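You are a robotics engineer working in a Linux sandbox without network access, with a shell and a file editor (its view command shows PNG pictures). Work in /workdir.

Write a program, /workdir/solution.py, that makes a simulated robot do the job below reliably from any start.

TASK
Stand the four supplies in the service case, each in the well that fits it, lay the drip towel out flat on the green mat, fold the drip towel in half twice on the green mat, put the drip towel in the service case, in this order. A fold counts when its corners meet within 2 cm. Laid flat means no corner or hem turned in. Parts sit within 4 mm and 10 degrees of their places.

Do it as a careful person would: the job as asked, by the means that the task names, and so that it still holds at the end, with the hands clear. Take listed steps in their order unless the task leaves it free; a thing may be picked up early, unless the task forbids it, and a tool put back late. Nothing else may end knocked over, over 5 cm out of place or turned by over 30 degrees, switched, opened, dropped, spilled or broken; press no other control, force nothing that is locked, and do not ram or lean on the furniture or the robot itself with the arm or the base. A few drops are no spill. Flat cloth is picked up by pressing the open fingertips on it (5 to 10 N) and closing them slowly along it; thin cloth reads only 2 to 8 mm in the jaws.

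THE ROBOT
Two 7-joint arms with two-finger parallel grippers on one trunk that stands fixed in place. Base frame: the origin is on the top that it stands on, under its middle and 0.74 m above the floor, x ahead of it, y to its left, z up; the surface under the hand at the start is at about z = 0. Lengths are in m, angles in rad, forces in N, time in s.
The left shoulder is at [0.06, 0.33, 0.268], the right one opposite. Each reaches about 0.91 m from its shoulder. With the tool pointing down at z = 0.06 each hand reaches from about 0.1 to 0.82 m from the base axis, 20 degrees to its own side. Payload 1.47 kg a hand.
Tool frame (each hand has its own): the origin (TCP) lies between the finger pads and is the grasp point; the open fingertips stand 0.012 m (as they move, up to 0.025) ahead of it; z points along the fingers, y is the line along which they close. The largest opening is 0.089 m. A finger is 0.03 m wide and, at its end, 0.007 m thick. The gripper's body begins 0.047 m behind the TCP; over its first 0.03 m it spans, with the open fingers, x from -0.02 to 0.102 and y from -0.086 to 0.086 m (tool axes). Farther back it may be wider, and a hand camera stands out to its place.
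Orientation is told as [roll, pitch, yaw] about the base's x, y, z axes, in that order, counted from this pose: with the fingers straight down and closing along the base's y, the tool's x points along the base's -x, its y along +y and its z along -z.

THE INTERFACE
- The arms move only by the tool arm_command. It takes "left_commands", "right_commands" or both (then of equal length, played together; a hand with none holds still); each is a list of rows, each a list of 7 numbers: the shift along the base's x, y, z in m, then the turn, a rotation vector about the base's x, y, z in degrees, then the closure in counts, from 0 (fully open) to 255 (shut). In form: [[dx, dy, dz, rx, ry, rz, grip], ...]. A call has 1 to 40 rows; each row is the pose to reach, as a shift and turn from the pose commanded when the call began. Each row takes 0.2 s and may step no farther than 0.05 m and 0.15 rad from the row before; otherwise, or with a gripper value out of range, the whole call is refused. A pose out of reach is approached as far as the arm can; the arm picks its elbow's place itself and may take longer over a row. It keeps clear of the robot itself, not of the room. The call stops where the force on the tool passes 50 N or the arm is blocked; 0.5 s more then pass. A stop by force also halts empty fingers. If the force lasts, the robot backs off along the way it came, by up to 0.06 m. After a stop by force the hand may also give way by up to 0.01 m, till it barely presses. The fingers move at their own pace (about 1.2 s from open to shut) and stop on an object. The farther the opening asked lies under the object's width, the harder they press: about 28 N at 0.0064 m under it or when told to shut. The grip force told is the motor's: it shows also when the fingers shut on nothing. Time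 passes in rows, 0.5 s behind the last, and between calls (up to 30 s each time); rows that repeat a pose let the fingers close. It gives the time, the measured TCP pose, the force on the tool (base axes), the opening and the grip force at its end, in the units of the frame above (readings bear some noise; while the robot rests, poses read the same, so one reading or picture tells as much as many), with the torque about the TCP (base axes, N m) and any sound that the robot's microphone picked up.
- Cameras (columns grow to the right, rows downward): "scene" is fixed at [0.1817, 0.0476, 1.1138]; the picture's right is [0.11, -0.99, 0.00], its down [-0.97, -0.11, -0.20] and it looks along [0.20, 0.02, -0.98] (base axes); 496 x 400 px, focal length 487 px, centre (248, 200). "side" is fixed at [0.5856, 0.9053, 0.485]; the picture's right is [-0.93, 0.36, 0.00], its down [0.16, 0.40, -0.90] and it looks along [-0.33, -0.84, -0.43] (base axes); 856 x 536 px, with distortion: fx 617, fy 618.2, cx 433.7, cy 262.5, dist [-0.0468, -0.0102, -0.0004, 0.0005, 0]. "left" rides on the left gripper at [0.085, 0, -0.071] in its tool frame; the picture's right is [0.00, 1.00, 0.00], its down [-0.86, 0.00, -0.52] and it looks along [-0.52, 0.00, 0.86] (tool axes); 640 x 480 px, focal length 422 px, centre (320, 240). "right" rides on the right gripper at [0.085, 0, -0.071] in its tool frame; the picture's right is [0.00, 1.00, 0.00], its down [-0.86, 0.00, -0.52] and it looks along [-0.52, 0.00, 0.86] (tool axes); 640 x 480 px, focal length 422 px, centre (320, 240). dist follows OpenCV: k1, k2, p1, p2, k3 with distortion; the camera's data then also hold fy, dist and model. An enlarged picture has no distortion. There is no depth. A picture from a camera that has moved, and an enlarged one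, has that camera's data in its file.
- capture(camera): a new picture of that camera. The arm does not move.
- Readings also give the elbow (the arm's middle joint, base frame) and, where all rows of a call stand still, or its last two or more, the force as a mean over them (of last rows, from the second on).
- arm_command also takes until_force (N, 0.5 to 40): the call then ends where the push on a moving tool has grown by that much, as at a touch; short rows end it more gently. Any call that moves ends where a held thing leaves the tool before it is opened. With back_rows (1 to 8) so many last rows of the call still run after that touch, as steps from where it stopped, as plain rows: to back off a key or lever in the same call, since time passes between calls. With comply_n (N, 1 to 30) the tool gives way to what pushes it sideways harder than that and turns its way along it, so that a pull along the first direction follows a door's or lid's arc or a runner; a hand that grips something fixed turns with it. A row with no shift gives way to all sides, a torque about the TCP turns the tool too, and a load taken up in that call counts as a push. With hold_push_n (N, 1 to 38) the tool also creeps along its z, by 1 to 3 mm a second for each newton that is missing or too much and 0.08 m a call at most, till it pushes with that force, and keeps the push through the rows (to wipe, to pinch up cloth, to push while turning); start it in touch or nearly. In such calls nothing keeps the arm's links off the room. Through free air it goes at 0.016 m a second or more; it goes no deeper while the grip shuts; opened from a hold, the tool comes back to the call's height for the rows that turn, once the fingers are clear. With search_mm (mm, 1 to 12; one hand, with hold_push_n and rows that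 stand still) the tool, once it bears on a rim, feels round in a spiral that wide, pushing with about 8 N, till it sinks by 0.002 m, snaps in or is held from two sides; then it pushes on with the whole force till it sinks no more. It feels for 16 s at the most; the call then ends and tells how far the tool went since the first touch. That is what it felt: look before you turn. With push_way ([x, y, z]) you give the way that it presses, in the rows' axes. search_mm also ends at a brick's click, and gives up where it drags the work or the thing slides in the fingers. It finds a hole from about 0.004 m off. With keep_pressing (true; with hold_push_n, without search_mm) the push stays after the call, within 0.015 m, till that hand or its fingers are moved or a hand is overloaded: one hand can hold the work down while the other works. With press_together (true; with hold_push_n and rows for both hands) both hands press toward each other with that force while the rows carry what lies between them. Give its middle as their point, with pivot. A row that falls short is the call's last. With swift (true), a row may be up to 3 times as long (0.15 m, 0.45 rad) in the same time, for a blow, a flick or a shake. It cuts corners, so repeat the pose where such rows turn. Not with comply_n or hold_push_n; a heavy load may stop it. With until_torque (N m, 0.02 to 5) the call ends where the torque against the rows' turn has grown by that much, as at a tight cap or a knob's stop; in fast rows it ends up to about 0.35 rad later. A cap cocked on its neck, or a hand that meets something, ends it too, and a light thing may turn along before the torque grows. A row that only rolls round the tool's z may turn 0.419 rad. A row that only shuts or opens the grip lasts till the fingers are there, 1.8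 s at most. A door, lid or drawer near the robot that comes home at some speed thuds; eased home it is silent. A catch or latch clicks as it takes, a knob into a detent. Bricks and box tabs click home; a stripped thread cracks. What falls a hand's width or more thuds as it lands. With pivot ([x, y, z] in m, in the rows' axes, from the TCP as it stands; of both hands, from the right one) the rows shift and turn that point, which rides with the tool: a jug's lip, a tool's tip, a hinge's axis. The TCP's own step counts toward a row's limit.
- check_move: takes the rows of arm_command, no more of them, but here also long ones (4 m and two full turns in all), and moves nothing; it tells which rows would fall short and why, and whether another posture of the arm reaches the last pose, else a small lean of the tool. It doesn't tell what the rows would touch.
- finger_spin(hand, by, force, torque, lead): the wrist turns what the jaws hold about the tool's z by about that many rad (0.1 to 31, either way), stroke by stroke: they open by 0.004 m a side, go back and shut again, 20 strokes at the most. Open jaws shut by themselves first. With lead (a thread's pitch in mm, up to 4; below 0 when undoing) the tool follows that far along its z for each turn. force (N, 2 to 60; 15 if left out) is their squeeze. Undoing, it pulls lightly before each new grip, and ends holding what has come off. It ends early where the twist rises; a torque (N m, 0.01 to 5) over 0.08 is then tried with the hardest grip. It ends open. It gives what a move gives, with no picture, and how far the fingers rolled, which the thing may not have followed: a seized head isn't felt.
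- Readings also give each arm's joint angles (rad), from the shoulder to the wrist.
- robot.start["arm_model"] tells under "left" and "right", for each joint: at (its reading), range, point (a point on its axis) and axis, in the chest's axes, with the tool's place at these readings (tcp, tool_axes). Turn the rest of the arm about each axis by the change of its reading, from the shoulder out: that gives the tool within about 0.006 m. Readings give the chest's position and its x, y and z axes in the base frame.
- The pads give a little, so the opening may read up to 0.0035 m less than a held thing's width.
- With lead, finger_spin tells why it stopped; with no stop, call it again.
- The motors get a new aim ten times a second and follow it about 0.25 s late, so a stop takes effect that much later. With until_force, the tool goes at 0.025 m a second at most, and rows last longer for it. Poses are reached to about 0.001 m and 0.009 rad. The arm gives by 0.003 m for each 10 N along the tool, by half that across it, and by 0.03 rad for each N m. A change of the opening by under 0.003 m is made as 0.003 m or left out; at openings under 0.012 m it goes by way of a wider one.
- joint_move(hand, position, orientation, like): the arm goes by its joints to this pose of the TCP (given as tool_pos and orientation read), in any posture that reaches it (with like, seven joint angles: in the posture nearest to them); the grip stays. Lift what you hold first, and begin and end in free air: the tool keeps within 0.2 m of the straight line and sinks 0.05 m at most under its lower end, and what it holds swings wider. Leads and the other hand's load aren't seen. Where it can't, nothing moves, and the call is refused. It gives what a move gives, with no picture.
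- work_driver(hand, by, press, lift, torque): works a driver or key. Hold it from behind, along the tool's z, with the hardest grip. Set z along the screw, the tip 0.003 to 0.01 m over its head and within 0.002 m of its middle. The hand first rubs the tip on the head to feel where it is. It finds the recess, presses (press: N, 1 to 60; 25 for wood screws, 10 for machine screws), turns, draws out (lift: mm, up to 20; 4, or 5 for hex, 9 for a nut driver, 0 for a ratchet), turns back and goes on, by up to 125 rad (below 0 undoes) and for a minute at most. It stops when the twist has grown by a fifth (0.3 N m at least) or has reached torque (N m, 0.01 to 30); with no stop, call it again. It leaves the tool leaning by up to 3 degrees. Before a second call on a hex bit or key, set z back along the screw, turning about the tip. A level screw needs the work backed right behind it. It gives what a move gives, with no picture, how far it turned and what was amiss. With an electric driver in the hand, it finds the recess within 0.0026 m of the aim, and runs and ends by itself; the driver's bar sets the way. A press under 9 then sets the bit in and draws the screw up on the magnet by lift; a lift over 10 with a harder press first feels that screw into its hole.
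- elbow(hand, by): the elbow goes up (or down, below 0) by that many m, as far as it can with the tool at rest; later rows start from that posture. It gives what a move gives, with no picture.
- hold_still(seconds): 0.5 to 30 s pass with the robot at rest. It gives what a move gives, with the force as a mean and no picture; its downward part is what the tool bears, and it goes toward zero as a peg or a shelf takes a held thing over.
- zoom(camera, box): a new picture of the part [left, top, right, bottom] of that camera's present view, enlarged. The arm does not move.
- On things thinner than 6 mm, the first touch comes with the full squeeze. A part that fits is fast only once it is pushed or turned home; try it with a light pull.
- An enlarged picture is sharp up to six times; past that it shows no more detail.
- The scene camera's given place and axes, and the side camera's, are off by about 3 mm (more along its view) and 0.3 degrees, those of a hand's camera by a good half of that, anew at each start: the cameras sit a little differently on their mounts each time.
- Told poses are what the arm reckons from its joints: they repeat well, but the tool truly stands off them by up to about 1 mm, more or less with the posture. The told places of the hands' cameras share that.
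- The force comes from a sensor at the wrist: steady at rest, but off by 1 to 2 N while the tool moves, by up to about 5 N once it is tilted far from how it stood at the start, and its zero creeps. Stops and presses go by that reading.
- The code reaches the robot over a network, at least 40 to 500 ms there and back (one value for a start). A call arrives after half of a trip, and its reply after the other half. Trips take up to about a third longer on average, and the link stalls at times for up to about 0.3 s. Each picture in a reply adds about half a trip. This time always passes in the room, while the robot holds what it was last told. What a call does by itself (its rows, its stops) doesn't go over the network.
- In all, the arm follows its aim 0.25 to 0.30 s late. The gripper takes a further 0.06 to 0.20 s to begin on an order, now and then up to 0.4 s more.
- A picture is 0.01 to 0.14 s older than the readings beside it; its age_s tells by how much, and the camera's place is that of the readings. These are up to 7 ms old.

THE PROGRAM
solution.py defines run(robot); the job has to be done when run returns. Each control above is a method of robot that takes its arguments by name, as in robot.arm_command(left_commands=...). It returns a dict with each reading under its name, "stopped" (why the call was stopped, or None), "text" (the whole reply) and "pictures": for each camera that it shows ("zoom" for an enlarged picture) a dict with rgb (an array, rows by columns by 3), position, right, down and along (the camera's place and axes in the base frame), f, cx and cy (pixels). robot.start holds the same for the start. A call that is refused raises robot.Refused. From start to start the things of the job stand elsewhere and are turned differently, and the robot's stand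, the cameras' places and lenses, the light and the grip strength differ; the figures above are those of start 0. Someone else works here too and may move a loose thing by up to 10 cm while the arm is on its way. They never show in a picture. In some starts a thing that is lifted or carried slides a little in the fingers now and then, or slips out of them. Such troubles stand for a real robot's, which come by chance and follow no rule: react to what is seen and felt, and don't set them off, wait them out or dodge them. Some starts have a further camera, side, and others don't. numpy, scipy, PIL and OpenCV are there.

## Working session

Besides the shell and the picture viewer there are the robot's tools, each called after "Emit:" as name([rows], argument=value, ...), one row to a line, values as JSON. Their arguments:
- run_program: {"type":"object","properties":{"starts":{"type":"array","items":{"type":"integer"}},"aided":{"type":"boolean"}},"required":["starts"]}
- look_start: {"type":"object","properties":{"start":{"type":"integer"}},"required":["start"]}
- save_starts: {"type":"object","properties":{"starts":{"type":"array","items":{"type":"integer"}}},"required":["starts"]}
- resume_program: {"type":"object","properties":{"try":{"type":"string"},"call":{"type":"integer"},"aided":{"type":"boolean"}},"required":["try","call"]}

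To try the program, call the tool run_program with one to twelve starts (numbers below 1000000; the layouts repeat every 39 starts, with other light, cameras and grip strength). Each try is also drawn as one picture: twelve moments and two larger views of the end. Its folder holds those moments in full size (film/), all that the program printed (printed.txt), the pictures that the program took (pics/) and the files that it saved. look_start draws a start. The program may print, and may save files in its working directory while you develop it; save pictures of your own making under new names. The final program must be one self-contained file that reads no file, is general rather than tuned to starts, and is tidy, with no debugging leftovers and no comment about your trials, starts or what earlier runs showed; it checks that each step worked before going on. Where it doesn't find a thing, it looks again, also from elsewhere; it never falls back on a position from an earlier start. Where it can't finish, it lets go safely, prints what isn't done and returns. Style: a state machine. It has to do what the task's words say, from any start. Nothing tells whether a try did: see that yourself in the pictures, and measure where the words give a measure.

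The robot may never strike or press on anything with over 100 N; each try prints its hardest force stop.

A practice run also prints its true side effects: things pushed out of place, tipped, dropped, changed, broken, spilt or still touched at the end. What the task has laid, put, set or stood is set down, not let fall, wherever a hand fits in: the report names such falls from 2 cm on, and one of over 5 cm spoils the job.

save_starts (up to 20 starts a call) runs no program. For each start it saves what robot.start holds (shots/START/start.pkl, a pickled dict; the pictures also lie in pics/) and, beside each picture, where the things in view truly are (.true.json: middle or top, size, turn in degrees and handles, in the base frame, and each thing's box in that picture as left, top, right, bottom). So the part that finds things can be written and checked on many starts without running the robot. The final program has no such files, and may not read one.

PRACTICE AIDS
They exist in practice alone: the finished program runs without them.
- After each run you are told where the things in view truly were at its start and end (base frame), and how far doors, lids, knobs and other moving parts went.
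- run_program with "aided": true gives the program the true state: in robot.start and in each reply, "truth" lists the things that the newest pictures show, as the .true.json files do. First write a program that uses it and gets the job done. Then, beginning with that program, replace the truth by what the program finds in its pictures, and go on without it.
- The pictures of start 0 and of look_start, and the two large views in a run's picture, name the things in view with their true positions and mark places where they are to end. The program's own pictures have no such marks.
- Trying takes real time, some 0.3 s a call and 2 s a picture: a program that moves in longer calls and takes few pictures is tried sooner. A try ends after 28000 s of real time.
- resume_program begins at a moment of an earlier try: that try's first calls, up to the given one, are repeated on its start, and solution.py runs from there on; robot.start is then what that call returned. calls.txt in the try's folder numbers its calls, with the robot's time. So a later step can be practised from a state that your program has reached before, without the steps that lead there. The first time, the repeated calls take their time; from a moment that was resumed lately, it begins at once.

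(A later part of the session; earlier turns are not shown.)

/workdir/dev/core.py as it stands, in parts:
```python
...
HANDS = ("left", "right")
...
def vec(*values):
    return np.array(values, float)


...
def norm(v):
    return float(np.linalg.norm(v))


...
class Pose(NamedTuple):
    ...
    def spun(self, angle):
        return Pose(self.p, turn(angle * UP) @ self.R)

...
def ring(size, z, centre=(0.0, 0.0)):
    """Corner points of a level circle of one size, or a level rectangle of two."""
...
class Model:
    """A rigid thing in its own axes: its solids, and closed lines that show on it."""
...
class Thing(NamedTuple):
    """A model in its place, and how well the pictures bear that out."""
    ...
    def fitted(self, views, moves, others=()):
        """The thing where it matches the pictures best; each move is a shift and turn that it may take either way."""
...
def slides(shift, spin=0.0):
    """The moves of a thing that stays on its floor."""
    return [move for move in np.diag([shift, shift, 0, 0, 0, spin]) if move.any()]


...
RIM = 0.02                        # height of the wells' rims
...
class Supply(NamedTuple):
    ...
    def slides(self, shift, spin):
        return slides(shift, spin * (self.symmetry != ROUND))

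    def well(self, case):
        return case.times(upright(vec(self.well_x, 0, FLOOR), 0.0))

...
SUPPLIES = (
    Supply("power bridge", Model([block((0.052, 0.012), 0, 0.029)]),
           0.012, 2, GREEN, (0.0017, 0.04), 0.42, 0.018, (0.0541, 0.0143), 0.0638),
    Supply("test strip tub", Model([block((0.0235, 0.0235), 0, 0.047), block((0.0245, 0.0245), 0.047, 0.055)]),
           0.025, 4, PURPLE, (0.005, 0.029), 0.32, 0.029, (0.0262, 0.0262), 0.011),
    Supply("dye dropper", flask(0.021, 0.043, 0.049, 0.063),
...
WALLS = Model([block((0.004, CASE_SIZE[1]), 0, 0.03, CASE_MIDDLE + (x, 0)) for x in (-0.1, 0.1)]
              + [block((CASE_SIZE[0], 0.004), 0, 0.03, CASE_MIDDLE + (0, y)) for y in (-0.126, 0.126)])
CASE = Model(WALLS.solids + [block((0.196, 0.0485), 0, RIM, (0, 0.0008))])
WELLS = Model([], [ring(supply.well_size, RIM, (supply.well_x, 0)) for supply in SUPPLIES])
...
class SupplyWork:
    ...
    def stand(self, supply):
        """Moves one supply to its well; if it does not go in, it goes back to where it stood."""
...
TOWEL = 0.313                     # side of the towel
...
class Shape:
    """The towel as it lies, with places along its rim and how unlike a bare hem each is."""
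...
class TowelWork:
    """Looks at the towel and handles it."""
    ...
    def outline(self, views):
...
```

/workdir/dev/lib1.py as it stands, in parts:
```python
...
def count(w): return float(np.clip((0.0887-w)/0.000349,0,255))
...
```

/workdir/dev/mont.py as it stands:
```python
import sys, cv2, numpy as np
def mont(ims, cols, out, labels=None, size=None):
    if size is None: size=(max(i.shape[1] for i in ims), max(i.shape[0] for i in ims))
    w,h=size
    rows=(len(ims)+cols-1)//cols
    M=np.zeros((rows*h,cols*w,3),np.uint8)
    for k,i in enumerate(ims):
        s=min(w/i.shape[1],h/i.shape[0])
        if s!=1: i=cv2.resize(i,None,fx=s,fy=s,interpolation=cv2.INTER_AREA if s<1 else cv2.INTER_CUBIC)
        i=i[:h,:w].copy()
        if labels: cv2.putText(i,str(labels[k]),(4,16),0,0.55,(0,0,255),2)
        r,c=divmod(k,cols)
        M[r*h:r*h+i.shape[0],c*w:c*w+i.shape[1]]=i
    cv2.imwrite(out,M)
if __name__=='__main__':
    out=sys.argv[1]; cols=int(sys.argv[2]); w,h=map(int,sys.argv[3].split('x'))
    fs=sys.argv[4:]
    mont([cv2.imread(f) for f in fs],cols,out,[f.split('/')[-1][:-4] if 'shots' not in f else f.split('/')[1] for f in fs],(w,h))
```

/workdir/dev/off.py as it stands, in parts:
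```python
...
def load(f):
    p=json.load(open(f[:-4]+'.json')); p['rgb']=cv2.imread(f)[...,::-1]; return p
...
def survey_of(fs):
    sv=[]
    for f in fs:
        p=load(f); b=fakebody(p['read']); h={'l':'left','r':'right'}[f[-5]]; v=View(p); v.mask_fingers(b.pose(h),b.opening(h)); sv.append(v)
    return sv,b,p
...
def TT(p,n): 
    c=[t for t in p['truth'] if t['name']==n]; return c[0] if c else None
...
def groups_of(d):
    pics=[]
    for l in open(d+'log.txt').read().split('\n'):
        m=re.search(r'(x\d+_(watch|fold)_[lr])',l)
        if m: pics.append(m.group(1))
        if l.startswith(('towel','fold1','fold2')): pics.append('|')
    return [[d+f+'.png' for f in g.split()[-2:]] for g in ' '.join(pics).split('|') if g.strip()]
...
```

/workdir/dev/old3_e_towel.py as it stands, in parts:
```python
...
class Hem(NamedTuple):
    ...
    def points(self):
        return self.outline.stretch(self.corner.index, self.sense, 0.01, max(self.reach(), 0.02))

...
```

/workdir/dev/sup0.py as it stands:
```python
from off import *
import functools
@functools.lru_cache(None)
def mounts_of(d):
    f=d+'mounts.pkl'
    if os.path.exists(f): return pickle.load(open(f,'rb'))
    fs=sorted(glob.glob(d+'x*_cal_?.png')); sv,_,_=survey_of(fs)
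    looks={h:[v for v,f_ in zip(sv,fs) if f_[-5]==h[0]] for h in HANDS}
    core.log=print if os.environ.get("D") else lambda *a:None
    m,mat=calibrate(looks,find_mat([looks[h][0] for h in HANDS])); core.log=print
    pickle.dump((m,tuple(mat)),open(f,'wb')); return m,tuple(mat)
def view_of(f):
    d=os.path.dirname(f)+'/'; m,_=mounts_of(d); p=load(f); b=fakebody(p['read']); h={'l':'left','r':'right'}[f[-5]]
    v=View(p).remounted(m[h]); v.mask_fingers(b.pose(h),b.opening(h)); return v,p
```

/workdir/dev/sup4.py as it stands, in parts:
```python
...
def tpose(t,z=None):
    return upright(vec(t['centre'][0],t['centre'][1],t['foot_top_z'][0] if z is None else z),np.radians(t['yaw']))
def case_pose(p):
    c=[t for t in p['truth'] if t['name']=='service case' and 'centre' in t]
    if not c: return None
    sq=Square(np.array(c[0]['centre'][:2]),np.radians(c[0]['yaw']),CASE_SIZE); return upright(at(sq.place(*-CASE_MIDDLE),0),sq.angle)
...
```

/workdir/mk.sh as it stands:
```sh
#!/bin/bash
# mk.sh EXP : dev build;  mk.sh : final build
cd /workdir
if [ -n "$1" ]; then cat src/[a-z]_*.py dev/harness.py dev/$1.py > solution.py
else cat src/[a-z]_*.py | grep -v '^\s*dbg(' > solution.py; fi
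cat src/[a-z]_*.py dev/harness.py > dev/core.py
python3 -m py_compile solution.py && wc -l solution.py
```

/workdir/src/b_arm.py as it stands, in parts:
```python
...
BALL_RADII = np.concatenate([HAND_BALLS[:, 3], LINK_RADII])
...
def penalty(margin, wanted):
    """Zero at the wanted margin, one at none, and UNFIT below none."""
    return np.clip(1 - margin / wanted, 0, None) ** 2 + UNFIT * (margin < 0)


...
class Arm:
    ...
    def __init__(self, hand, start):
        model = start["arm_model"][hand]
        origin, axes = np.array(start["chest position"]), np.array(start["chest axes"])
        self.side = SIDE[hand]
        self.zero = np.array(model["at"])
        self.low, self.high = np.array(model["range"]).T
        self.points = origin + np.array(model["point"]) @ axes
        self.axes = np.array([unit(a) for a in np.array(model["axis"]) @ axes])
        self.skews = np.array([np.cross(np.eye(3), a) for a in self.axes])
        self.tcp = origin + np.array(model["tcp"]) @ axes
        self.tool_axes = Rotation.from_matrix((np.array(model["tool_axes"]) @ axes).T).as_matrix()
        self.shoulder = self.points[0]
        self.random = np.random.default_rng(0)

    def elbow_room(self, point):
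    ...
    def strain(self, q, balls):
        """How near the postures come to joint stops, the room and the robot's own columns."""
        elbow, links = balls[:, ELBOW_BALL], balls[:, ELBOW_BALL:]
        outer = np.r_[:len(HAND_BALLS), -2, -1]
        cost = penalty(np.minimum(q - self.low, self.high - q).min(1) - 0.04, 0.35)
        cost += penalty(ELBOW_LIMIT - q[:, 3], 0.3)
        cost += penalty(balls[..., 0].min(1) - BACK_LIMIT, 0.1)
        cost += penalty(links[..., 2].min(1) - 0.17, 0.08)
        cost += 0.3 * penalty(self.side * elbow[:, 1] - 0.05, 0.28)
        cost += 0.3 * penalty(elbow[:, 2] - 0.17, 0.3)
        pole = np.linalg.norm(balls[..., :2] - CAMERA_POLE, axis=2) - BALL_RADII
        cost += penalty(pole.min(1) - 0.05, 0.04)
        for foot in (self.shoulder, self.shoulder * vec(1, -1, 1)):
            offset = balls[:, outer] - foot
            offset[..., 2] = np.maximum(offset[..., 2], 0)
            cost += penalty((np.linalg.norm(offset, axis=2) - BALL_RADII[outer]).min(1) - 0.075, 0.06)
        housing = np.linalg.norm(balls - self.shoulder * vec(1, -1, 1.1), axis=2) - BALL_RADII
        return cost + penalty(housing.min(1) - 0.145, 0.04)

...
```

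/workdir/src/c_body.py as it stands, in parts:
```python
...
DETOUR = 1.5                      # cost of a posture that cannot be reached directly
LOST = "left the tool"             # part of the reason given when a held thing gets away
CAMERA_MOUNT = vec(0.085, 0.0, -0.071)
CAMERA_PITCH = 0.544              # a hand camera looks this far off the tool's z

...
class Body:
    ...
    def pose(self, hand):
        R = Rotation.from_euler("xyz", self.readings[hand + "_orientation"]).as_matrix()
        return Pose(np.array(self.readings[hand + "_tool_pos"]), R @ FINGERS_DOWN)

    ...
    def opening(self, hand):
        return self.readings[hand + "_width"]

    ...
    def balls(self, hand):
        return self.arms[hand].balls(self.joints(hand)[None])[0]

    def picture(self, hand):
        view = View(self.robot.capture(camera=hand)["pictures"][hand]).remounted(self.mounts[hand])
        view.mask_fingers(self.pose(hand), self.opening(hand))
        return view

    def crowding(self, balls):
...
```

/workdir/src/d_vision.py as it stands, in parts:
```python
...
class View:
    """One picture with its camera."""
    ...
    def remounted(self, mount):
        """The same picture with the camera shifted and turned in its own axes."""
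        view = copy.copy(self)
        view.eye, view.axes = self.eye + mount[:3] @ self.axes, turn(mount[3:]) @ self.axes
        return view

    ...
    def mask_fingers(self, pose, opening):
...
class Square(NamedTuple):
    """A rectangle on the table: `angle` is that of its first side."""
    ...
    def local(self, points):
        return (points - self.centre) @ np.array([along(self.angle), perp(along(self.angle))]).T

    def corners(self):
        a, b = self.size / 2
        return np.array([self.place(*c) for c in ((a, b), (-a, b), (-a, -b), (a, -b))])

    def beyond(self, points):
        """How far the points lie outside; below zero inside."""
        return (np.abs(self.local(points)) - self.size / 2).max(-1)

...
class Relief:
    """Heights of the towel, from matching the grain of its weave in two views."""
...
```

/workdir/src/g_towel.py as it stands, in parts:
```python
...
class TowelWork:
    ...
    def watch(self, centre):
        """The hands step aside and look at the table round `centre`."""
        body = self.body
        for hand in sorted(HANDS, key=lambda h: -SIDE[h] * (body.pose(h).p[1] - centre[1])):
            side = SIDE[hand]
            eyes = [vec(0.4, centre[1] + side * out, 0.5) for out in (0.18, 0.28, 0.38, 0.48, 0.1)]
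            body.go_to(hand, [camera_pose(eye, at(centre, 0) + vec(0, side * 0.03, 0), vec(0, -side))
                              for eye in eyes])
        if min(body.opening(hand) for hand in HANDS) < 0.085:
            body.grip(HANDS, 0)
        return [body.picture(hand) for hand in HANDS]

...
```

```bash
cd /workdir; cp -r src dev/src_bak_ctx8; python3 - <<'EOF'
import re
def sub(f,a,b,n=1):
    s=open(f).read(); assert s.count(a)>=1,(f,a); open(f,'w').write(s.replace(a,b,n))
# arm keep-out
sub('src/b_arm.py','''        self.shoulder = self.points[0]
''','''        self.shoulder = self.points[0]
        self.keep_out = []
''')
sub('src/b_arm.py','''        housing = np.linalg.norm(''','''        for low, high in self.keep_out:
            outside = np.linalg.norm(balls - balls.clip(low, high), axis=2) - BALL_RADII
            cost += penalty(outside.min(1) + 0.01, 0.05)
        housing = np.linalg.norm(''')
sub('src/c_body.py','''    def picture(self, hand):
        view = View(self.robot.capture(camera=hand)["pictures"][hand]).remounted(self.mounts[hand])
        view.mask_fingers(self.pose(hand), self.opening(hand))
        return view
''','''    def pictures(self, hands):
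        """What the hands' cameras show once the arms have come to rest."""
        self.readings = self.robot.hold_still(seconds=0.5)
        views = [View(self.robot.capture(camera=hand)["pictures"][hand]).remounted(self.mounts[hand]) for hand in hands]
        for hand, view in zip(hands, views):
            view.mask_fingers(self.pose(hand), self.opening(hand))
        return views

    def picture(self, hand):
        return self.pictures([hand])[0]

    def keep_near(self, mat):
        """Keeps the arms out of the room to either side of the work, where other things stand."""
        for arm in self.arms.values():
            ends = sorted(mat.centre[1] + arm.side * vec(WORK_WIDTH, 2.0))
            arm.keep_out = [(vec(-1, ends[0], -1), vec(0.21, ends[1], 0.265)), (vec(-1, ends[0], -1), vec(1, ends[1], 0.09))]
''')
sub('src/c_body.py','''CAMERA_MOUNT = vec(0.085, 0.0, -0.071)
''','''WORK_WIDTH = 0.66                 # the work reaches this far to either side of the mat's middle
CAMERA_MOUNT = vec(0.085, 0.0, -0.071)
''')
sub('src/c_body.py','''LOST = "left the tool"             #''','''LOST = "left the tool"            #''')
sub('src/g_towel.py','''        return [body.picture(hand) for hand in HANDS]''','''        return body.pictures(HANDS)''')
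EOF
cat dev/off.py; grep -h -E "^(towel|area|act|spread plan|fold|flat)" runs/025_start0/log.txt | cut -c1-220
```

```text
import sys,glob,pickle; sys.path.insert(0,'/workdir/dev')
from core import *
import core
core.log=print
def load(f):
    p=json.load(open(f[:-4]+'.json')); p['rgb']=cv2.imread(f)[...,::-1]; return p
def fakebody(read=None,s=0):
    class R:
        start=pickle.load(open(f'/workdir/shots/{s}/start.pkl','rb'))
    b=Body(R)
    if read: b.readings=read
    return b
def survey_of(fs):
    sv=[]
    for f in fs:
        p=load(f); b=fakebody(p['read']); h={'l':'left','r':'right'}[f[-5]]; v=View(p); v.mask_fingers(b.pose(h),b.opening(h)); sv.append(v)
    return sv,b,p
def pairs(d):
    fs=sorted(glob.glob(d+'x*_?.png')); return [(a,b) for a,b in zip(fs,fs[1:]) if a[-5]=='l' and b[-5]=='r' and a.split('_')[-2]==b.split('_')[-2] and a.split('_')[-2] in('watch','fold')]
def true_mat(S): return Square(np.array(true0(S,'green mat')[0]['top'][:2]),0.0,vec(.42,.42))
def TT(p,n): 
    c=[t for t in p['truth'] if t['name']==n]; return c[0] if c else None
import re
def groups_of(d):
    pics=[]
    for l in open(d+'log.txt').read().split('\n'):
        m=re.search(r'(x\d+_(watch|fold)_[lr])',l)
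        if m: pics.append(m.group(1))
        if l.startswith(('towel','fold1','fold2')): pics.append('|')
    return [[d+f+'.png' for f in g.split()[-2:]] for g in ' '.join(pics).split('|') if g.strip()]
def terms(arm,q):
    balls=arm.balls(q); elbow,links=balls[:,ELBOW_BALL],balls[:,ELBOW_BALL:]; outer=np.r_[:len(HAND_BALLS),-2,-1]; T={}
    m=np.minimum(q-arm.low,arm.high-q)
    for j in range(7): T[f'q{j+1}']=penalty(m[:,j]-0.04,0.35)
    T['q4max']=penalty(ELBOW_LIMIT-q[:,3],0.3); T['back']=penalty(balls[...,0].min(1)-BACK_LIMIT,0.1); T['low']=penalty(links[...,2].min(1)-0.17,0.08)
    T['elbowy']=0.3*penalty(arm.side*elbow[:,1]-0.05,0.28); T['elbowz']=0.3*penalty(elbow[:,2]-0.17,0.3)
    T['pole']=penalty((np.linalg.norm(balls[...,:2]-CAMERA_POLE,axis=2)-BALL_RADII).min(1)-0.05,0.04)
    for k,foot in enumerate((arm.shoulder,arm.shoulder*vec(1,-1,1))):
        o=balls[:,outer]-foot; o[...,2]=np.maximum(o[...,2],0); T[f'col{k}']=penalty((np.linalg.norm(o,axis=2)-BALL_RADII[outer]).min(1)-0.075,0.06)
    return T
def why(b,h,path):
    arm=b.arms[h]; rows=subdivide({h:path},0.06,0.2)[h]; q=arm.postures(rows[0],b.joints(h))
    if not len(q): return 'no IK'
    H=[]
    for p in rows:
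        m,miss=arm.approach(q,p,2); T=terms(arm,m); T['jerk']=penalty(0.7-np.abs(m-q).max(1),0.45); T['miss']=UNFIT*(miss>0.003); H.append(T); q=m
    tot=np.array([sum(T.values()) for T in H]); first=np.where((tot>=UNFIT).any(0),(tot>=UNFIT).argmax(0),999)
    i=np.argmax(first-np.minimum(tot.max(0),50)*0.01); k=first[i] if first[i]<999 else tot[:,i].argmax()
    return f"row {k}/{len(rows)} at {rows[k].p} "+str({n:round(float(v[i]),1) for n,v in H[k].items() if v[i]>0.15})
towel0 0.29 top 0.056 z [1, 1, 1, 2] d [116, 49, 222, 181, 147, 233] [[484, -247], [403, -164], [355, -176], [382, -396]]
area 0.0263 [0.163 0.238]
act draw [[0.4, -0.341]]
towel1 0.63 top 0.032 z [1, 1, 1, 1] d [215, 297, 310, 219, 163, 418] [[396, -18], [601, -82], [409, 144], [183, -68]]
area 0.0597 [0.314 0.292]
spread plan 0.26 Tn 48 5.1
act spread [[0.374, 0.09], [0.232, -0.038]]
towel2 0.98 top 0.015 z [3, 1, 1, 1] d [313, 313, 304, 311, 440, 438] [[536, -184], [536, 129], [223, 125], [225, -179]]
area 0.0949 [0.315 0.314]
flat mids [[0.3805, -0.1815], [0.536, -0.0275], [0.3795, 0.127], [0.224, -0.027]]
act fold [[0.382, 0.106], [0.382, -0.159]]
fold1 0.49 top 0.023 z [4, 3, 1, 1] d [314, 4, 315, 4, 317, 312] [[452, -166], [446, 148], [448, 151], [449, -164]]
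act fold2 [[0.432, -0.008], [0.318, -0.01]]
```

```bash
cd /workdir; ./mk.sh exp19; cat > dev/sup6.py <<'EOF'
from sup0 import *
sys.argv.append('');
from sup4 import tpose,case_pose,body_of
RUN=sys.argv[1]
LINES=[ring(s.well_size,RIM,(s.well_x,0)) for s in SUPPLIES]
FULL=Model(CASE.solids,LINES); STRIP=Model(CASE.solids[-1:],LINES)
res={}
for d in sorted(glob.glob(f'/workdir/runs/{RUN}_start*/')):
    fs=[('survey',f) for f in sorted(glob.glob(d+'x*_survey_l.png'))]
    fs=[fs[0],fs[-1]]
    for s in SUPPLIES:
        g=sorted(glob.glob(d+f'x*_{s.name.split()[-1]}_l.png'))
        if len(g)>2: fs.append((s.name[:5],g[2]))
    out=[]
    for tag,f in fs:
        v,p=view_of(f); C=case_pose(p)
        if not C: continue
        oth=[Thing(s.model,tpose(TT(p,s.name))) for s in SUPPLIES if TT(p,s.name)]
        C0=Pose(C.p+vec(0.002,-0.002,0),C.R).spun(0.01)
        o=tag
        for nm,M,ex in(('W',WELLS,[Thing(WALLS,C)]),('S',STRIP,[Thing(WALLS,C)]),('F',FULL,[])):
            G=Thing(M,C0).fitted([v],slides(0.005,0.03),oth+ex)
            e=max(norm(s.well(G.pose).p-s.well(C).p) for s in SUPPLIES)
            bad=max(Thing(M,Pose(C.p+sh,C.R)).fitted([v],slides(0.005,0.03),oth+ex).score for sh in (vec(0.025,0,0),vec(0,-0.04,0)))
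            o+=f' {nm} {e*1000:.1f} {G.score:.2f}/{bad:.2f}'; res.setdefault((tag,nm),[]).append((e*1000,G.score,bad))
for k,v in res.items():
    v=np.array(v); print(k,len(v),'err med/max',np.median(v[:,0]).round(1),v[:,0].max().round(1),'score min/med',v[:,1].min().round(2),np.median(v[:,1]).round(2),'false max',v[:,2].max().round(2))
EOF
cd dev; time python3 sup6.py 028
```

```text
1845 solution.py
('survey', 'W') 24 err med/max 1.1 5.8 score min/med 0.54 0.74 false max 0.35
('survey', 'S') 24 err med/max 1.0 2.6 score min/med 0.47 0.69 false max 0.42
('survey', 'F') 24 err med/max 0.9 2.5 score min/med 0.43 0.62 false max 0.36
('power', 'W') 12 err med/max 1.0 3.4 score min/med 0.0 0.57 false max 0.37
('power', 'S') 12 err med/max 1.5 4.7 score min/med 0.0 0.53 false max 0.39
('power', 'F') 12 err med/max 1.6 3.5 score min/med 0.31 0.46 false max 0.31
('test ', 'W') 10 err med/max 1.2 4.0 score min/med 0.6 0.67 false max 0.33
('test ', 'S') 10 err med/max 1.0 2.3 score min/med 0.49 0.65 false max 0.3
('test ', 'F') 10 err med/max 1.1 2.1 score min/med 0.37 0.48 false max 0.3
('dye d', 'W') 10 err med/max 0.9 3.2 score min/med 0.0 0.64 false max 0.37
('dye d', 'S') 10 err med/max 0.9 3.0 score min/med 0.0 0.65 false max 0.4
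('dye d', 'F') 10 err med/max 1.3 3.0 score min/med 0.0 0.47 false max 0.51
('inhib', 'W') 9 err med/max 1.1 1.8 score min/med 0.39 0.62 false max 0.35
('inhib', 'S') 9 err med/max 1.3 2.7 score min/med 0.46 0.59 false max 0.35
('inhib', 'F') 9 err med/max 1.5 1.9 score min/med 0.35 0.43 false max 0.36
real	0m43.718s
user	0m59.576s
sys	0m2.162s
```

```bash
cd /workdir; cat > dev/sup7.py <<'EOF'
from sup0 import *
sys.argv.append('');
from sup4 import tpose,case_pose,body_of
RUN=sys.argv[1]
LINES=[ring(s.well_size,RIM,(s.well_x,0)) for s in SUPPLIES]
STRIP=Model(CASE.solids[-1:],LINES)
res={}
for d in sorted(glob.glob(f'/workdir/runs/{RUN}_start*/')):
    for f in sorted(glob.glob(d+'x*_survey_l.png'))[:7]:
        v,p=view_of(f); C=case_pose(p)
        if not C: continue
        T={s.name:Thing(s.model,tpose(TT(p,s.name))) for s in SUPPLIES if TT(p,s.name)}
        for s in SUPPLIES:
            if s.name not in T: continue
            oth=[t for n,t in T.items() if n!=s.name]
            inw=norm(T[s.name].pose.p-s.well(C).p)<0.004
            a=Thing(s.model,s.well(C)).fitted([v],s.slides(0.0025,0.03),oth+[Thing(CASE,C)]).score
            e=Thing(Model([],[ring(s.well_size,RIM,(s.well_x,0))]),C).fitted([v],slides(0.0025),oth+[Thing(WALLS,C)]).score
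            res.setdefault((s.name,inw),[]).append((a,e,a-e))
for k,v in sorted(res.items()):
    v=np.array(v); print(k,len(v),'fit',np.percentile(v[:,0],[0,10,50,90,100]).round(2),'ring',np.percentile(v[:,1],[0,10,50,90,100]).round(2),'diff',np.percentile(v[:,2],[0,10,50,90,100]).round(2))
EOF
cd dev; time python3 sup7.py 028
```

```text
('dye dropper', False) 51 fit [0.   0.   0.23 0.57 0.6 ] ring [0.   0.   0.65 0.67 0.67] diff [-0.46 -0.46 -0.31  0.    0.  ]
('dye dropper', True) 19 fit [0.38 0.64 0.7  0.74 0.75] ring [0.21 0.36 0.39 0.58 0.58] diff [-0.07  0.15  0.27  0.32  0.43]
('inhibitor bottle', False) 63 fit [0.   0.   0.23 0.38 0.41] ring [0.   0.   0.72 0.73 0.74] diff [-0.56 -0.53 -0.4   0.    0.  ]
('inhibitor bottle', True) 7 fit [0.   0.37 0.63 0.67 0.68] ring [0.   0.19 0.36 0.53 0.57] diff [0.   0.07 0.2  0.29 0.31]
('power bridge', False) 23 fit [0.   0.   0.56 0.6  0.6 ] ring [0.   0.06 0.68 0.71 0.72] diff [-0.29 -0.2  -0.13  0.08  0.1 ]
('power bridge', True) 47 fit [0.   0.   0.64 0.67 0.69] ring [0.   0.   0.6  0.62 0.66] diff [-0.25 -0.    0.03  0.19  0.25]
('test strip tub', False) 36 fit [0.   0.   0.34 0.6  0.63] ring [0.   0.18 0.66 0.68 0.69] diff [-0.54 -0.45 -0.26 -0.03  0.  ]
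('test strip tub', True) 34 fit [0.   0.14 0.61 0.64 0.66] ring [0.   0.25 0.43 0.65 0.69] diff [-0.2  -0.03  0.12  0.25  0.28]
real	0m11.893s
user	0m11.195s
sys	0m0.844s
```

```bash
cd /workdir; cat > dev/fl0.py <<'EOF'
from off import *
import re
def shapes_of(d):
    txt=open(d+'log.txt').read(); x=np.array([float(t) for t in re.search(r'calib \[([^\]]*)\]',txt).group(1).split()])
    for g in groups_of(d):
        if len(g)<2: continue
        p=load(g[-1]); t=TT(p,'drip towel')
        if not t: continue
        yield g,t,x
def make(g,x):
    sv,b,p=survey_of(g); m=dict(zip(HANDS,x[5:].reshape(2,6))); sv=[v.remounted(m[h]) for v,h in zip(sv,HANDS)]
    w=TowelWork(b); w.mat=Square(x[:2],x[2],x[3:5]); o=w.outline(sv)[0]
    return Shape(o,Relief(sv,w.mat,o.points)),sv,w
if __name__=='__main__':
  rows=[]
  for RUN in sys.argv[1:]:
    for d in sorted(glob.glob(f'/workdir/runs/{RUN}_start*/')):
        for g,t,x in shapes_of(d):
            if t['lies_open']<0.86: continue
            sh,sv,w=make(g,x); o=sh.outline; C=np.array(t['own_corners']); D=[norm((C[k]-C[k-1])[:2]) for k in range(4)]
            gaps=[np.linalg.norm(o.points-c,axis=1).min() for c in o.box.corners()]
            dent=np.max(-o.box.beyond(o.points))
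            print(d.split('/')[-2],g[0][-16:-4],t['lies_open'],'top',t['top_z'],'minD %.3f'%min(D),'z',int(1000*C[:,2].max()),'| box',o.box.size,'A %.3f'%(o.area/TOWEL**2),'gap %.0f dent %.0f'%(1000*max(gaps),1000*dent),'th %.1f %.2f'%(sh.thickness.max(),sh.thickness.mean()),'off %.0f'%(1000*w.mat.beyond(o.points).max()),flush=True)
EOF
cd dev; time python3 fl0.py 025 024 2>&1 | sort -k3,3n | cut -c1-170
```

```text
024_start2 x020_watch_l 0.86 top 0.023 minD 0.195 z 1 | box [0.314 0.295] A 0.858 gap 49 dent 39 th 2.5 0.79 off -37
024_start20 x022_watch_l 0.87 top 0.019 minD 0.200 z 1 | box [0.313 0.312] A 0.868 gap 59 dent 51 th 3.0 1.22 off -3
024_start20 x024_watch_l 0.87 top 0.019 minD 0.200 z 1 | box [0.313 0.312] A 0.867 gap 58 dent 51 th 3.0 1.19 off -3
024_start8 x024_watch_l 0.87 top 0.018 minD 0.204 z 11 | box [0.311 0.3  ] A 0.871 gap 53 dent 38 th 2.3 0.83 off -44
024_start4 x022_watch_l 0.88 top 0.018 minD 0.217 z 2 | box [0.312 0.304] A 0.870 gap 57 dent 41 th 2.6 0.52 off 5
025_start5 x017_watch_l 0.88 top 0.034 minD 0.195 z 16 | box [0.293 0.316] A 0.893 gap 32 dent 22 th 2.4 0.39 off -23
024_start8 x018_watch_l 0.9 top 0.018 minD 0.217 z 11 | box [0.314 0.311] A 0.893 gap 77 dent 54 th 1.9 0.46 off -34
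025_start13 x013_watch_l 0.9 top 0.017 minD 0.248 z 14 | box [0.291 0.322] A 0.906 gap 11 dent 10 th 3.0 0.35 off 6
025_start20 x013_watch_l 0.9 top 0.015 minD 0.254 z 8 | box [0.288 0.318] A 0.907 gap 9 dent 8 th 2.2 0.58 off -18
025_start3 x019_watch_l 0.9 top 0.016 minD 0.250 z 12 | box [0.285 0.313] A 0.891 gap 7 dent 5 th 2.5 0.50 off -26
024_start2 x018_watch_l 0.91 top 0.024 minD 0.225 z 1 | box [0.31  0.311] A 0.907 gap 55 dent 41 th 2.5 0.46 off -18
024_start8 x022_watch_l 0.91 top 0.017 minD 0.218 z 8 | box [0.312 0.316] A 0.900 gap 71 dent 52 th 2.3 0.52 off -32
025_start20 x017_watch_l 0.91 top 0.015 minD 0.253 z 5 | box [0.288 0.32 ] A 0.913 gap 9 dent 7 th 2.9 0.84 off -19
025_start5 x019_watch_l 0.91 top 0.024 minD 0.254 z 10 | box [0.301 0.318] A 0.904 gap 22 dent 17 th 3.0 0.66 off -11
024_start0 x023_watch_l 0.92 top 0.021 minD 0.214 z 7 | box [0.309 0.315] A 0.917 gap 46 dent 32 th 2.8 0.63 off -19
025_start1 x021_watch_l 0.92 top 0.029 minD 0.219 z 16 | box [0.316 0.321] A 0.932 gap 70 dent 50 th 3.0 0.84 off 25
025_start3 x015_watch_l 0.92 top 0.021 minD 0.225 z 8 | box [0.316 0.316] A 0.915 gap 70 dent 50 th 2.7 0.56 off -3
024_start4 x024_watch_l 0.93 top 0.016 minD 0.273 z 3 | box [0.31  0.313] A 0.928 gap 27 dent 22 th 1.7 0.35 off -33
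024_start13 x018_watch_l 0.94 top 0.016 minD 0.225 z 4 | box [0.318 0.315] A 0.931 gap 58 dent 42 th 2.2 0.40 off -16
025_start5 x015_watch_l 0.94 top 0.018 minD 0.248 z 10 | box [0.318 0.317] A 0.952 gap 60 dent 42 th 3.0 0.59 off 16
024_start13 x020_watch_l 0.95 top 0.018 minD 0.288 z 4 | box [0.318 0.316] A 0.956 gap 23 dent 27 th 3.0 0.60 off -19
024_start6 x024_watch_l 0.95 top 0.019 minD 0.245 z 4 | box [0.317 0.315] A 0.943 gap 60 dent 42 th 2.7 0.52 off -31
025_start26 x011_watch_l 0.95 top 0.017 minD 0.231 z 9 | box [0.311 0.315] A 0.939 gap 56 dent 40 th 1.9 0.36 off -27
024_start1 x024_watch_l 0.96 top 0.017 minD 0.309 z 7 | box [0.318 0.316] A 0.980 gap 8 dent 12 th 2.5 0.39 off -25
025_start1 x023_watch_l 0.96 top 0.017 minD 0.304 z 13 | box [0.316 0.32 ] A 0.980 gap 7 dent 15 th 3.0 0.66 off 13
025_start2 x013_watch_l 0.96 top 0.024 minD 0.261 z 1 | box [0.317 0.314] A 0.954 gap 27 dent 24 th 2.7 0.43 off -9
025_start6 x013_watch_l 0.96 top 0.017 minD 0.262 z 5 | box [0.315 0.316] A 0.957 gap 47 dent 33 th 1.3 0.12 off -22
024_start2 x022_watch_l 0.97 top 0.016 minD 0.299 z 1 | box [0.316 0.318] A 0.976 gap 14 dent 17 th 1.4 0.33 off -28
025_start3 x017_watch_l 0.97 top 0.022 minD 0.273 z 19 | box [0.313 0.315] A 0.957 gap 23 dent 18 th 2.0 0.27 off -37
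024_start13 x022_watch_l 0.98 top 0.013 minD 0.308 z 2 | box [0.316 0.316] A 0.981 gap 8 dent 13 th 2.4 0.37 off -30
025_start0 x011_watch_l 0.98 top 0.015 minD 0.304 z 3 | box [0.315 0.315] A 0.971 gap 8 dent 15 th 2.4 0.29 off -11
025_start20 x019_watch_l 0.98 top 0.017 minD 0.303 z 1 | box [0.317 0.318] A 0.986 gap 12 dent 15 th 3.0 0.89 off -6
025_start26 x013_watch_l 0.98 top 0.015 minD 0.311 z 6 | box [0.315 0.316] A 0.988 gap 8 dent 5 th 2.7 0.36 off -3
025_start4 x013_watch_l 0.98 top 0.01 minD 0.301 z 5 | box [0.315 0.314] A 0.977 gap 10 dent 8 th 1.2 0.20 off -26
025_start5 x021_watch_l 0.98 top 0.015 minD 0.306 z 1 | box [0.321 0.319] A 1.009 gap 12 dent 8 th 3.0 0.46 off -3
025_start6 x015_watch_l 0.98 top 0.017 minD 0.308 z 16 | box [0.315 0.315] A 0.977 gap 8 dent 12 th 2.7 0.47 off -33
025_start7 x011_watch_l 0.98 top 0.015 minD 0.304 z 2 | box [0.314 0.315] A 0.975 gap 10 dent 14 th 2.9 1.29 off -38
025_start13 x015_watch_l 0.99 top 0.013 minD 0.308 z 6 | box [0.32  0.315] A 1.002 gap 8 dent 6 th 3.0 0.66 off 3
025_start2 x015_watch_l 0.99 top 0.013 minD 0.310 z 8 | box [0.317 0.317] A 0.991 gap 8 dent 6 th 3.0 0.38 off 13
025_start8 x013_watch_l 0.99 top 0.014 minD 0.308 z 5 | box [0.317 0.315] A 0.995 gap 8 dent 6 th 2.4 0.39 off -20
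025_start3 x021_watch_l 1.0 top 0.01 minD 0.307 z 3 | box [0.316 0.316] A 0.991 gap 8 dent 7 th 2.0 0.15 off -26
real	0m46.333s
user	0m48.339s
sys	0m3.030s
```

```bash
cd /workdir; cat > dev/fl1.py <<'EOF'
from fl0 import *
for RUN in sys.argv[1:]:
    for d in sorted(glob.glob(f'/workdir/runs/{RUN}_start*/')):
        for g,t,x in shapes_of(d):
            if 'fold' not in g[0]: continue
            sh,sv,w=make(g,x); o=sh.outline; C=np.array(t['own_corners']); L=o.box.local(C[:,:2])
            gaps=[np.linalg.norm(o.points-c,axis=1).min() for c in o.box.corners()]
            dent=np.max(-o.box.beyond(o.points))
            if o.area>0.035:
                e=sorted(norm((C[i]-C[j])[:2]) for i in range(4) for j in range(i))[:2]; k='strip'
            else: e=[max(norm((C[i]-C[j])[:2]) for i in range(4) for j in range(i))]; k='square'
            i=np.argsort(C[:,2])
            print(k,'%2.0f'%(1000*max(e)),d.split('/')[-2][9:],t['lies_open'],'top',t['top_z'],'| box',(o.box.size*1000).round().astype(int),'A %.3f'%(o.area/TOWEL**2),'gap',(1000*np.array(gaps)).round().astype(int),'dent %.0f'%(1000*dent),'uvz',np.c_[L,C[:,2]][i].__mul__(1000).round().astype(int).tolist(),flush=True)
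EOF
cd dev; time python3 fl1.py 025 2>&1 | sort -k1,1 -k2,2n | cut -c1-220
```

```text
square 10 1 0.26 top 0.016 | box [160 161] A 0.252 gap [4 7 6 7] dent 5 uvz [[70, -79, 1], [77, -74, 2], [77, -76, 3], [79, -75, 13]]
square 15 13 0.25 top 0.032 | box [162 165] A 0.246 gap [10 10 23  5] dent 15 uvz [[77, 71, 2], [69, 83, 2], [81, 74, 3], [74, 76, 5]]
square 17 3 0.26 top 0.016 | box [160 163] A 0.251 gap [7 9 8 4] dent 7 uvz [[81, 76, 1], [75, 78, 2], [65, 83, 3], [75, 75, 4]]
square 18 4 0.26 top 0.028 | box [163 161] A 0.255 gap [9 6 7 8] dent 7 uvz [[70, 81, 1], [83, 72, 2], [75, 73, 2], [65, 74, 8]]
square 22 2 0.26 top 0.021 | box [162 163] A 0.258 gap [6 6 9 8] dent 7 uvz [[58, 81, 1], [74, 78, 2], [78, 72, 2], [77, 81, 6]]
square 22 8 0.27 top 0.018 | box [162 165] A 0.257 gap [ 5  7 12  9] dent 9 uvz [[69, 62, 1], [81, 75, 1], [76, 82, 2], [79, 77, 2]]
square 25 5 0.27 top 0.021 | box [168 170] A 0.265 gap [16 19 11 10] dent 16 uvz [[83, 65, 1], [69, 80, 1], [67, 85, 1], [62, 72, 1]]
square 27 6 0.26 top 0.019 | box [161 160] A 0.251 gap [7 8 6 4] dent 5 uvz [[80, 76, 1], [78, 67, 1], [72, 79, 1], [56, 82, 1]]
square 127 7 0.31 top 0.04 | box [207 203] A 0.301 gap [58 16 41 51] dent 49 uvz [[102, -5, 1], [54, 75, 1], [34, 102, 3], [106, -3, 6]]
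strip  4 0 0.49 top 0.023 | box [158 316] A 0.491 gap [ 5  3 16  6] dent 13 uvz [[71, -156, 1], [77, 159, 1], [75, 156, 3], [74, -158, 4]]
strip  4 1 0.51 top 0.01 | box [162 317] A 0.503 gap [7 4 4 4] dent 6 uvz [[77, 154, 1], [77, -157, 1], [81, -158, 3], [76, 157, 10]]
strip  4 2 0.5 top 0.012 | box [160 317] A 0.506 gap [3 4 4 4] dent 3 uvz [[73, -155, 1], [78, 161, 2], [76, 157, 4], [76, -157, 6]]
strip  4 3 0.51 top 0.011 | box [159 317] A 0.495 gap [6 6 5 5] dent 6 uvz [[75, 156, 1], [78, -159, 1], [76, 159, 2], [77, -155, 3]]
strip  5 20 0.5 top 0.01 | box [163 322] A 0.509 gap [6 6 6 5] dent 7 uvz [[77, 162, 1], [76, -155, 1], [75, 157, 3], [78, -158, 3]]
strip  5 26 0.5 top 0.015 | box [160 315] A 0.493 gap [6 4 4 7] dent 6 uvz [[76, 159, 1], [75, -157, 1], [75, 154, 3], [76, -159, 8]]
strip  5 6 0.5 top 0.009 | box [160 317] A 0.498 gap [5 4 5 4] dent 4 uvz [[76, -156, 1], [76, 161, 1], [77, -160, 2], [75, 156, 3]]
strip  6 8 0.5 top 0.019 | box [160 319] A 0.498 gap [ 7  5 10  6] dent 7 uvz [[74, -158, 1], [75, 159, 1], [77, -160, 2], [75, 153, 3]]
strip  7 13 0.5 top 0.008 | box [163 321] A 0.505 gap [8 9 6 7] dent 7 uvz [[76, -162, 1], [74, 154, 1], [76, 161, 2], [76, -156, 3]]
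strip  7 5 0.52 top 0.014 | box [161 322] A 0.510 gap [ 8  5 11  7] dent 8 uvz [[72, -155, 1], [73, -162, 1], [72, 159, 2], [76, 153, 5]]
strip 19 4 0.51 top 0.022 | box [157 319] A 0.491 gap [ 2  2 12 10] dent 10 uvz [[77, 155, 1], [70, -159, 3], [52, -153, 3], [79, 159, 3]]
strip 38 7 0.5 top 0.029 | box [161 319] A 0.497 gap [ 7  6 23  7] dent 19 uvz [[81, 152, 1], [75, 157, 1], [44, -160, 3], [81, -153, 4]]
real	0m22.739s
user	0m23.058s
sys	0m0.962s
```

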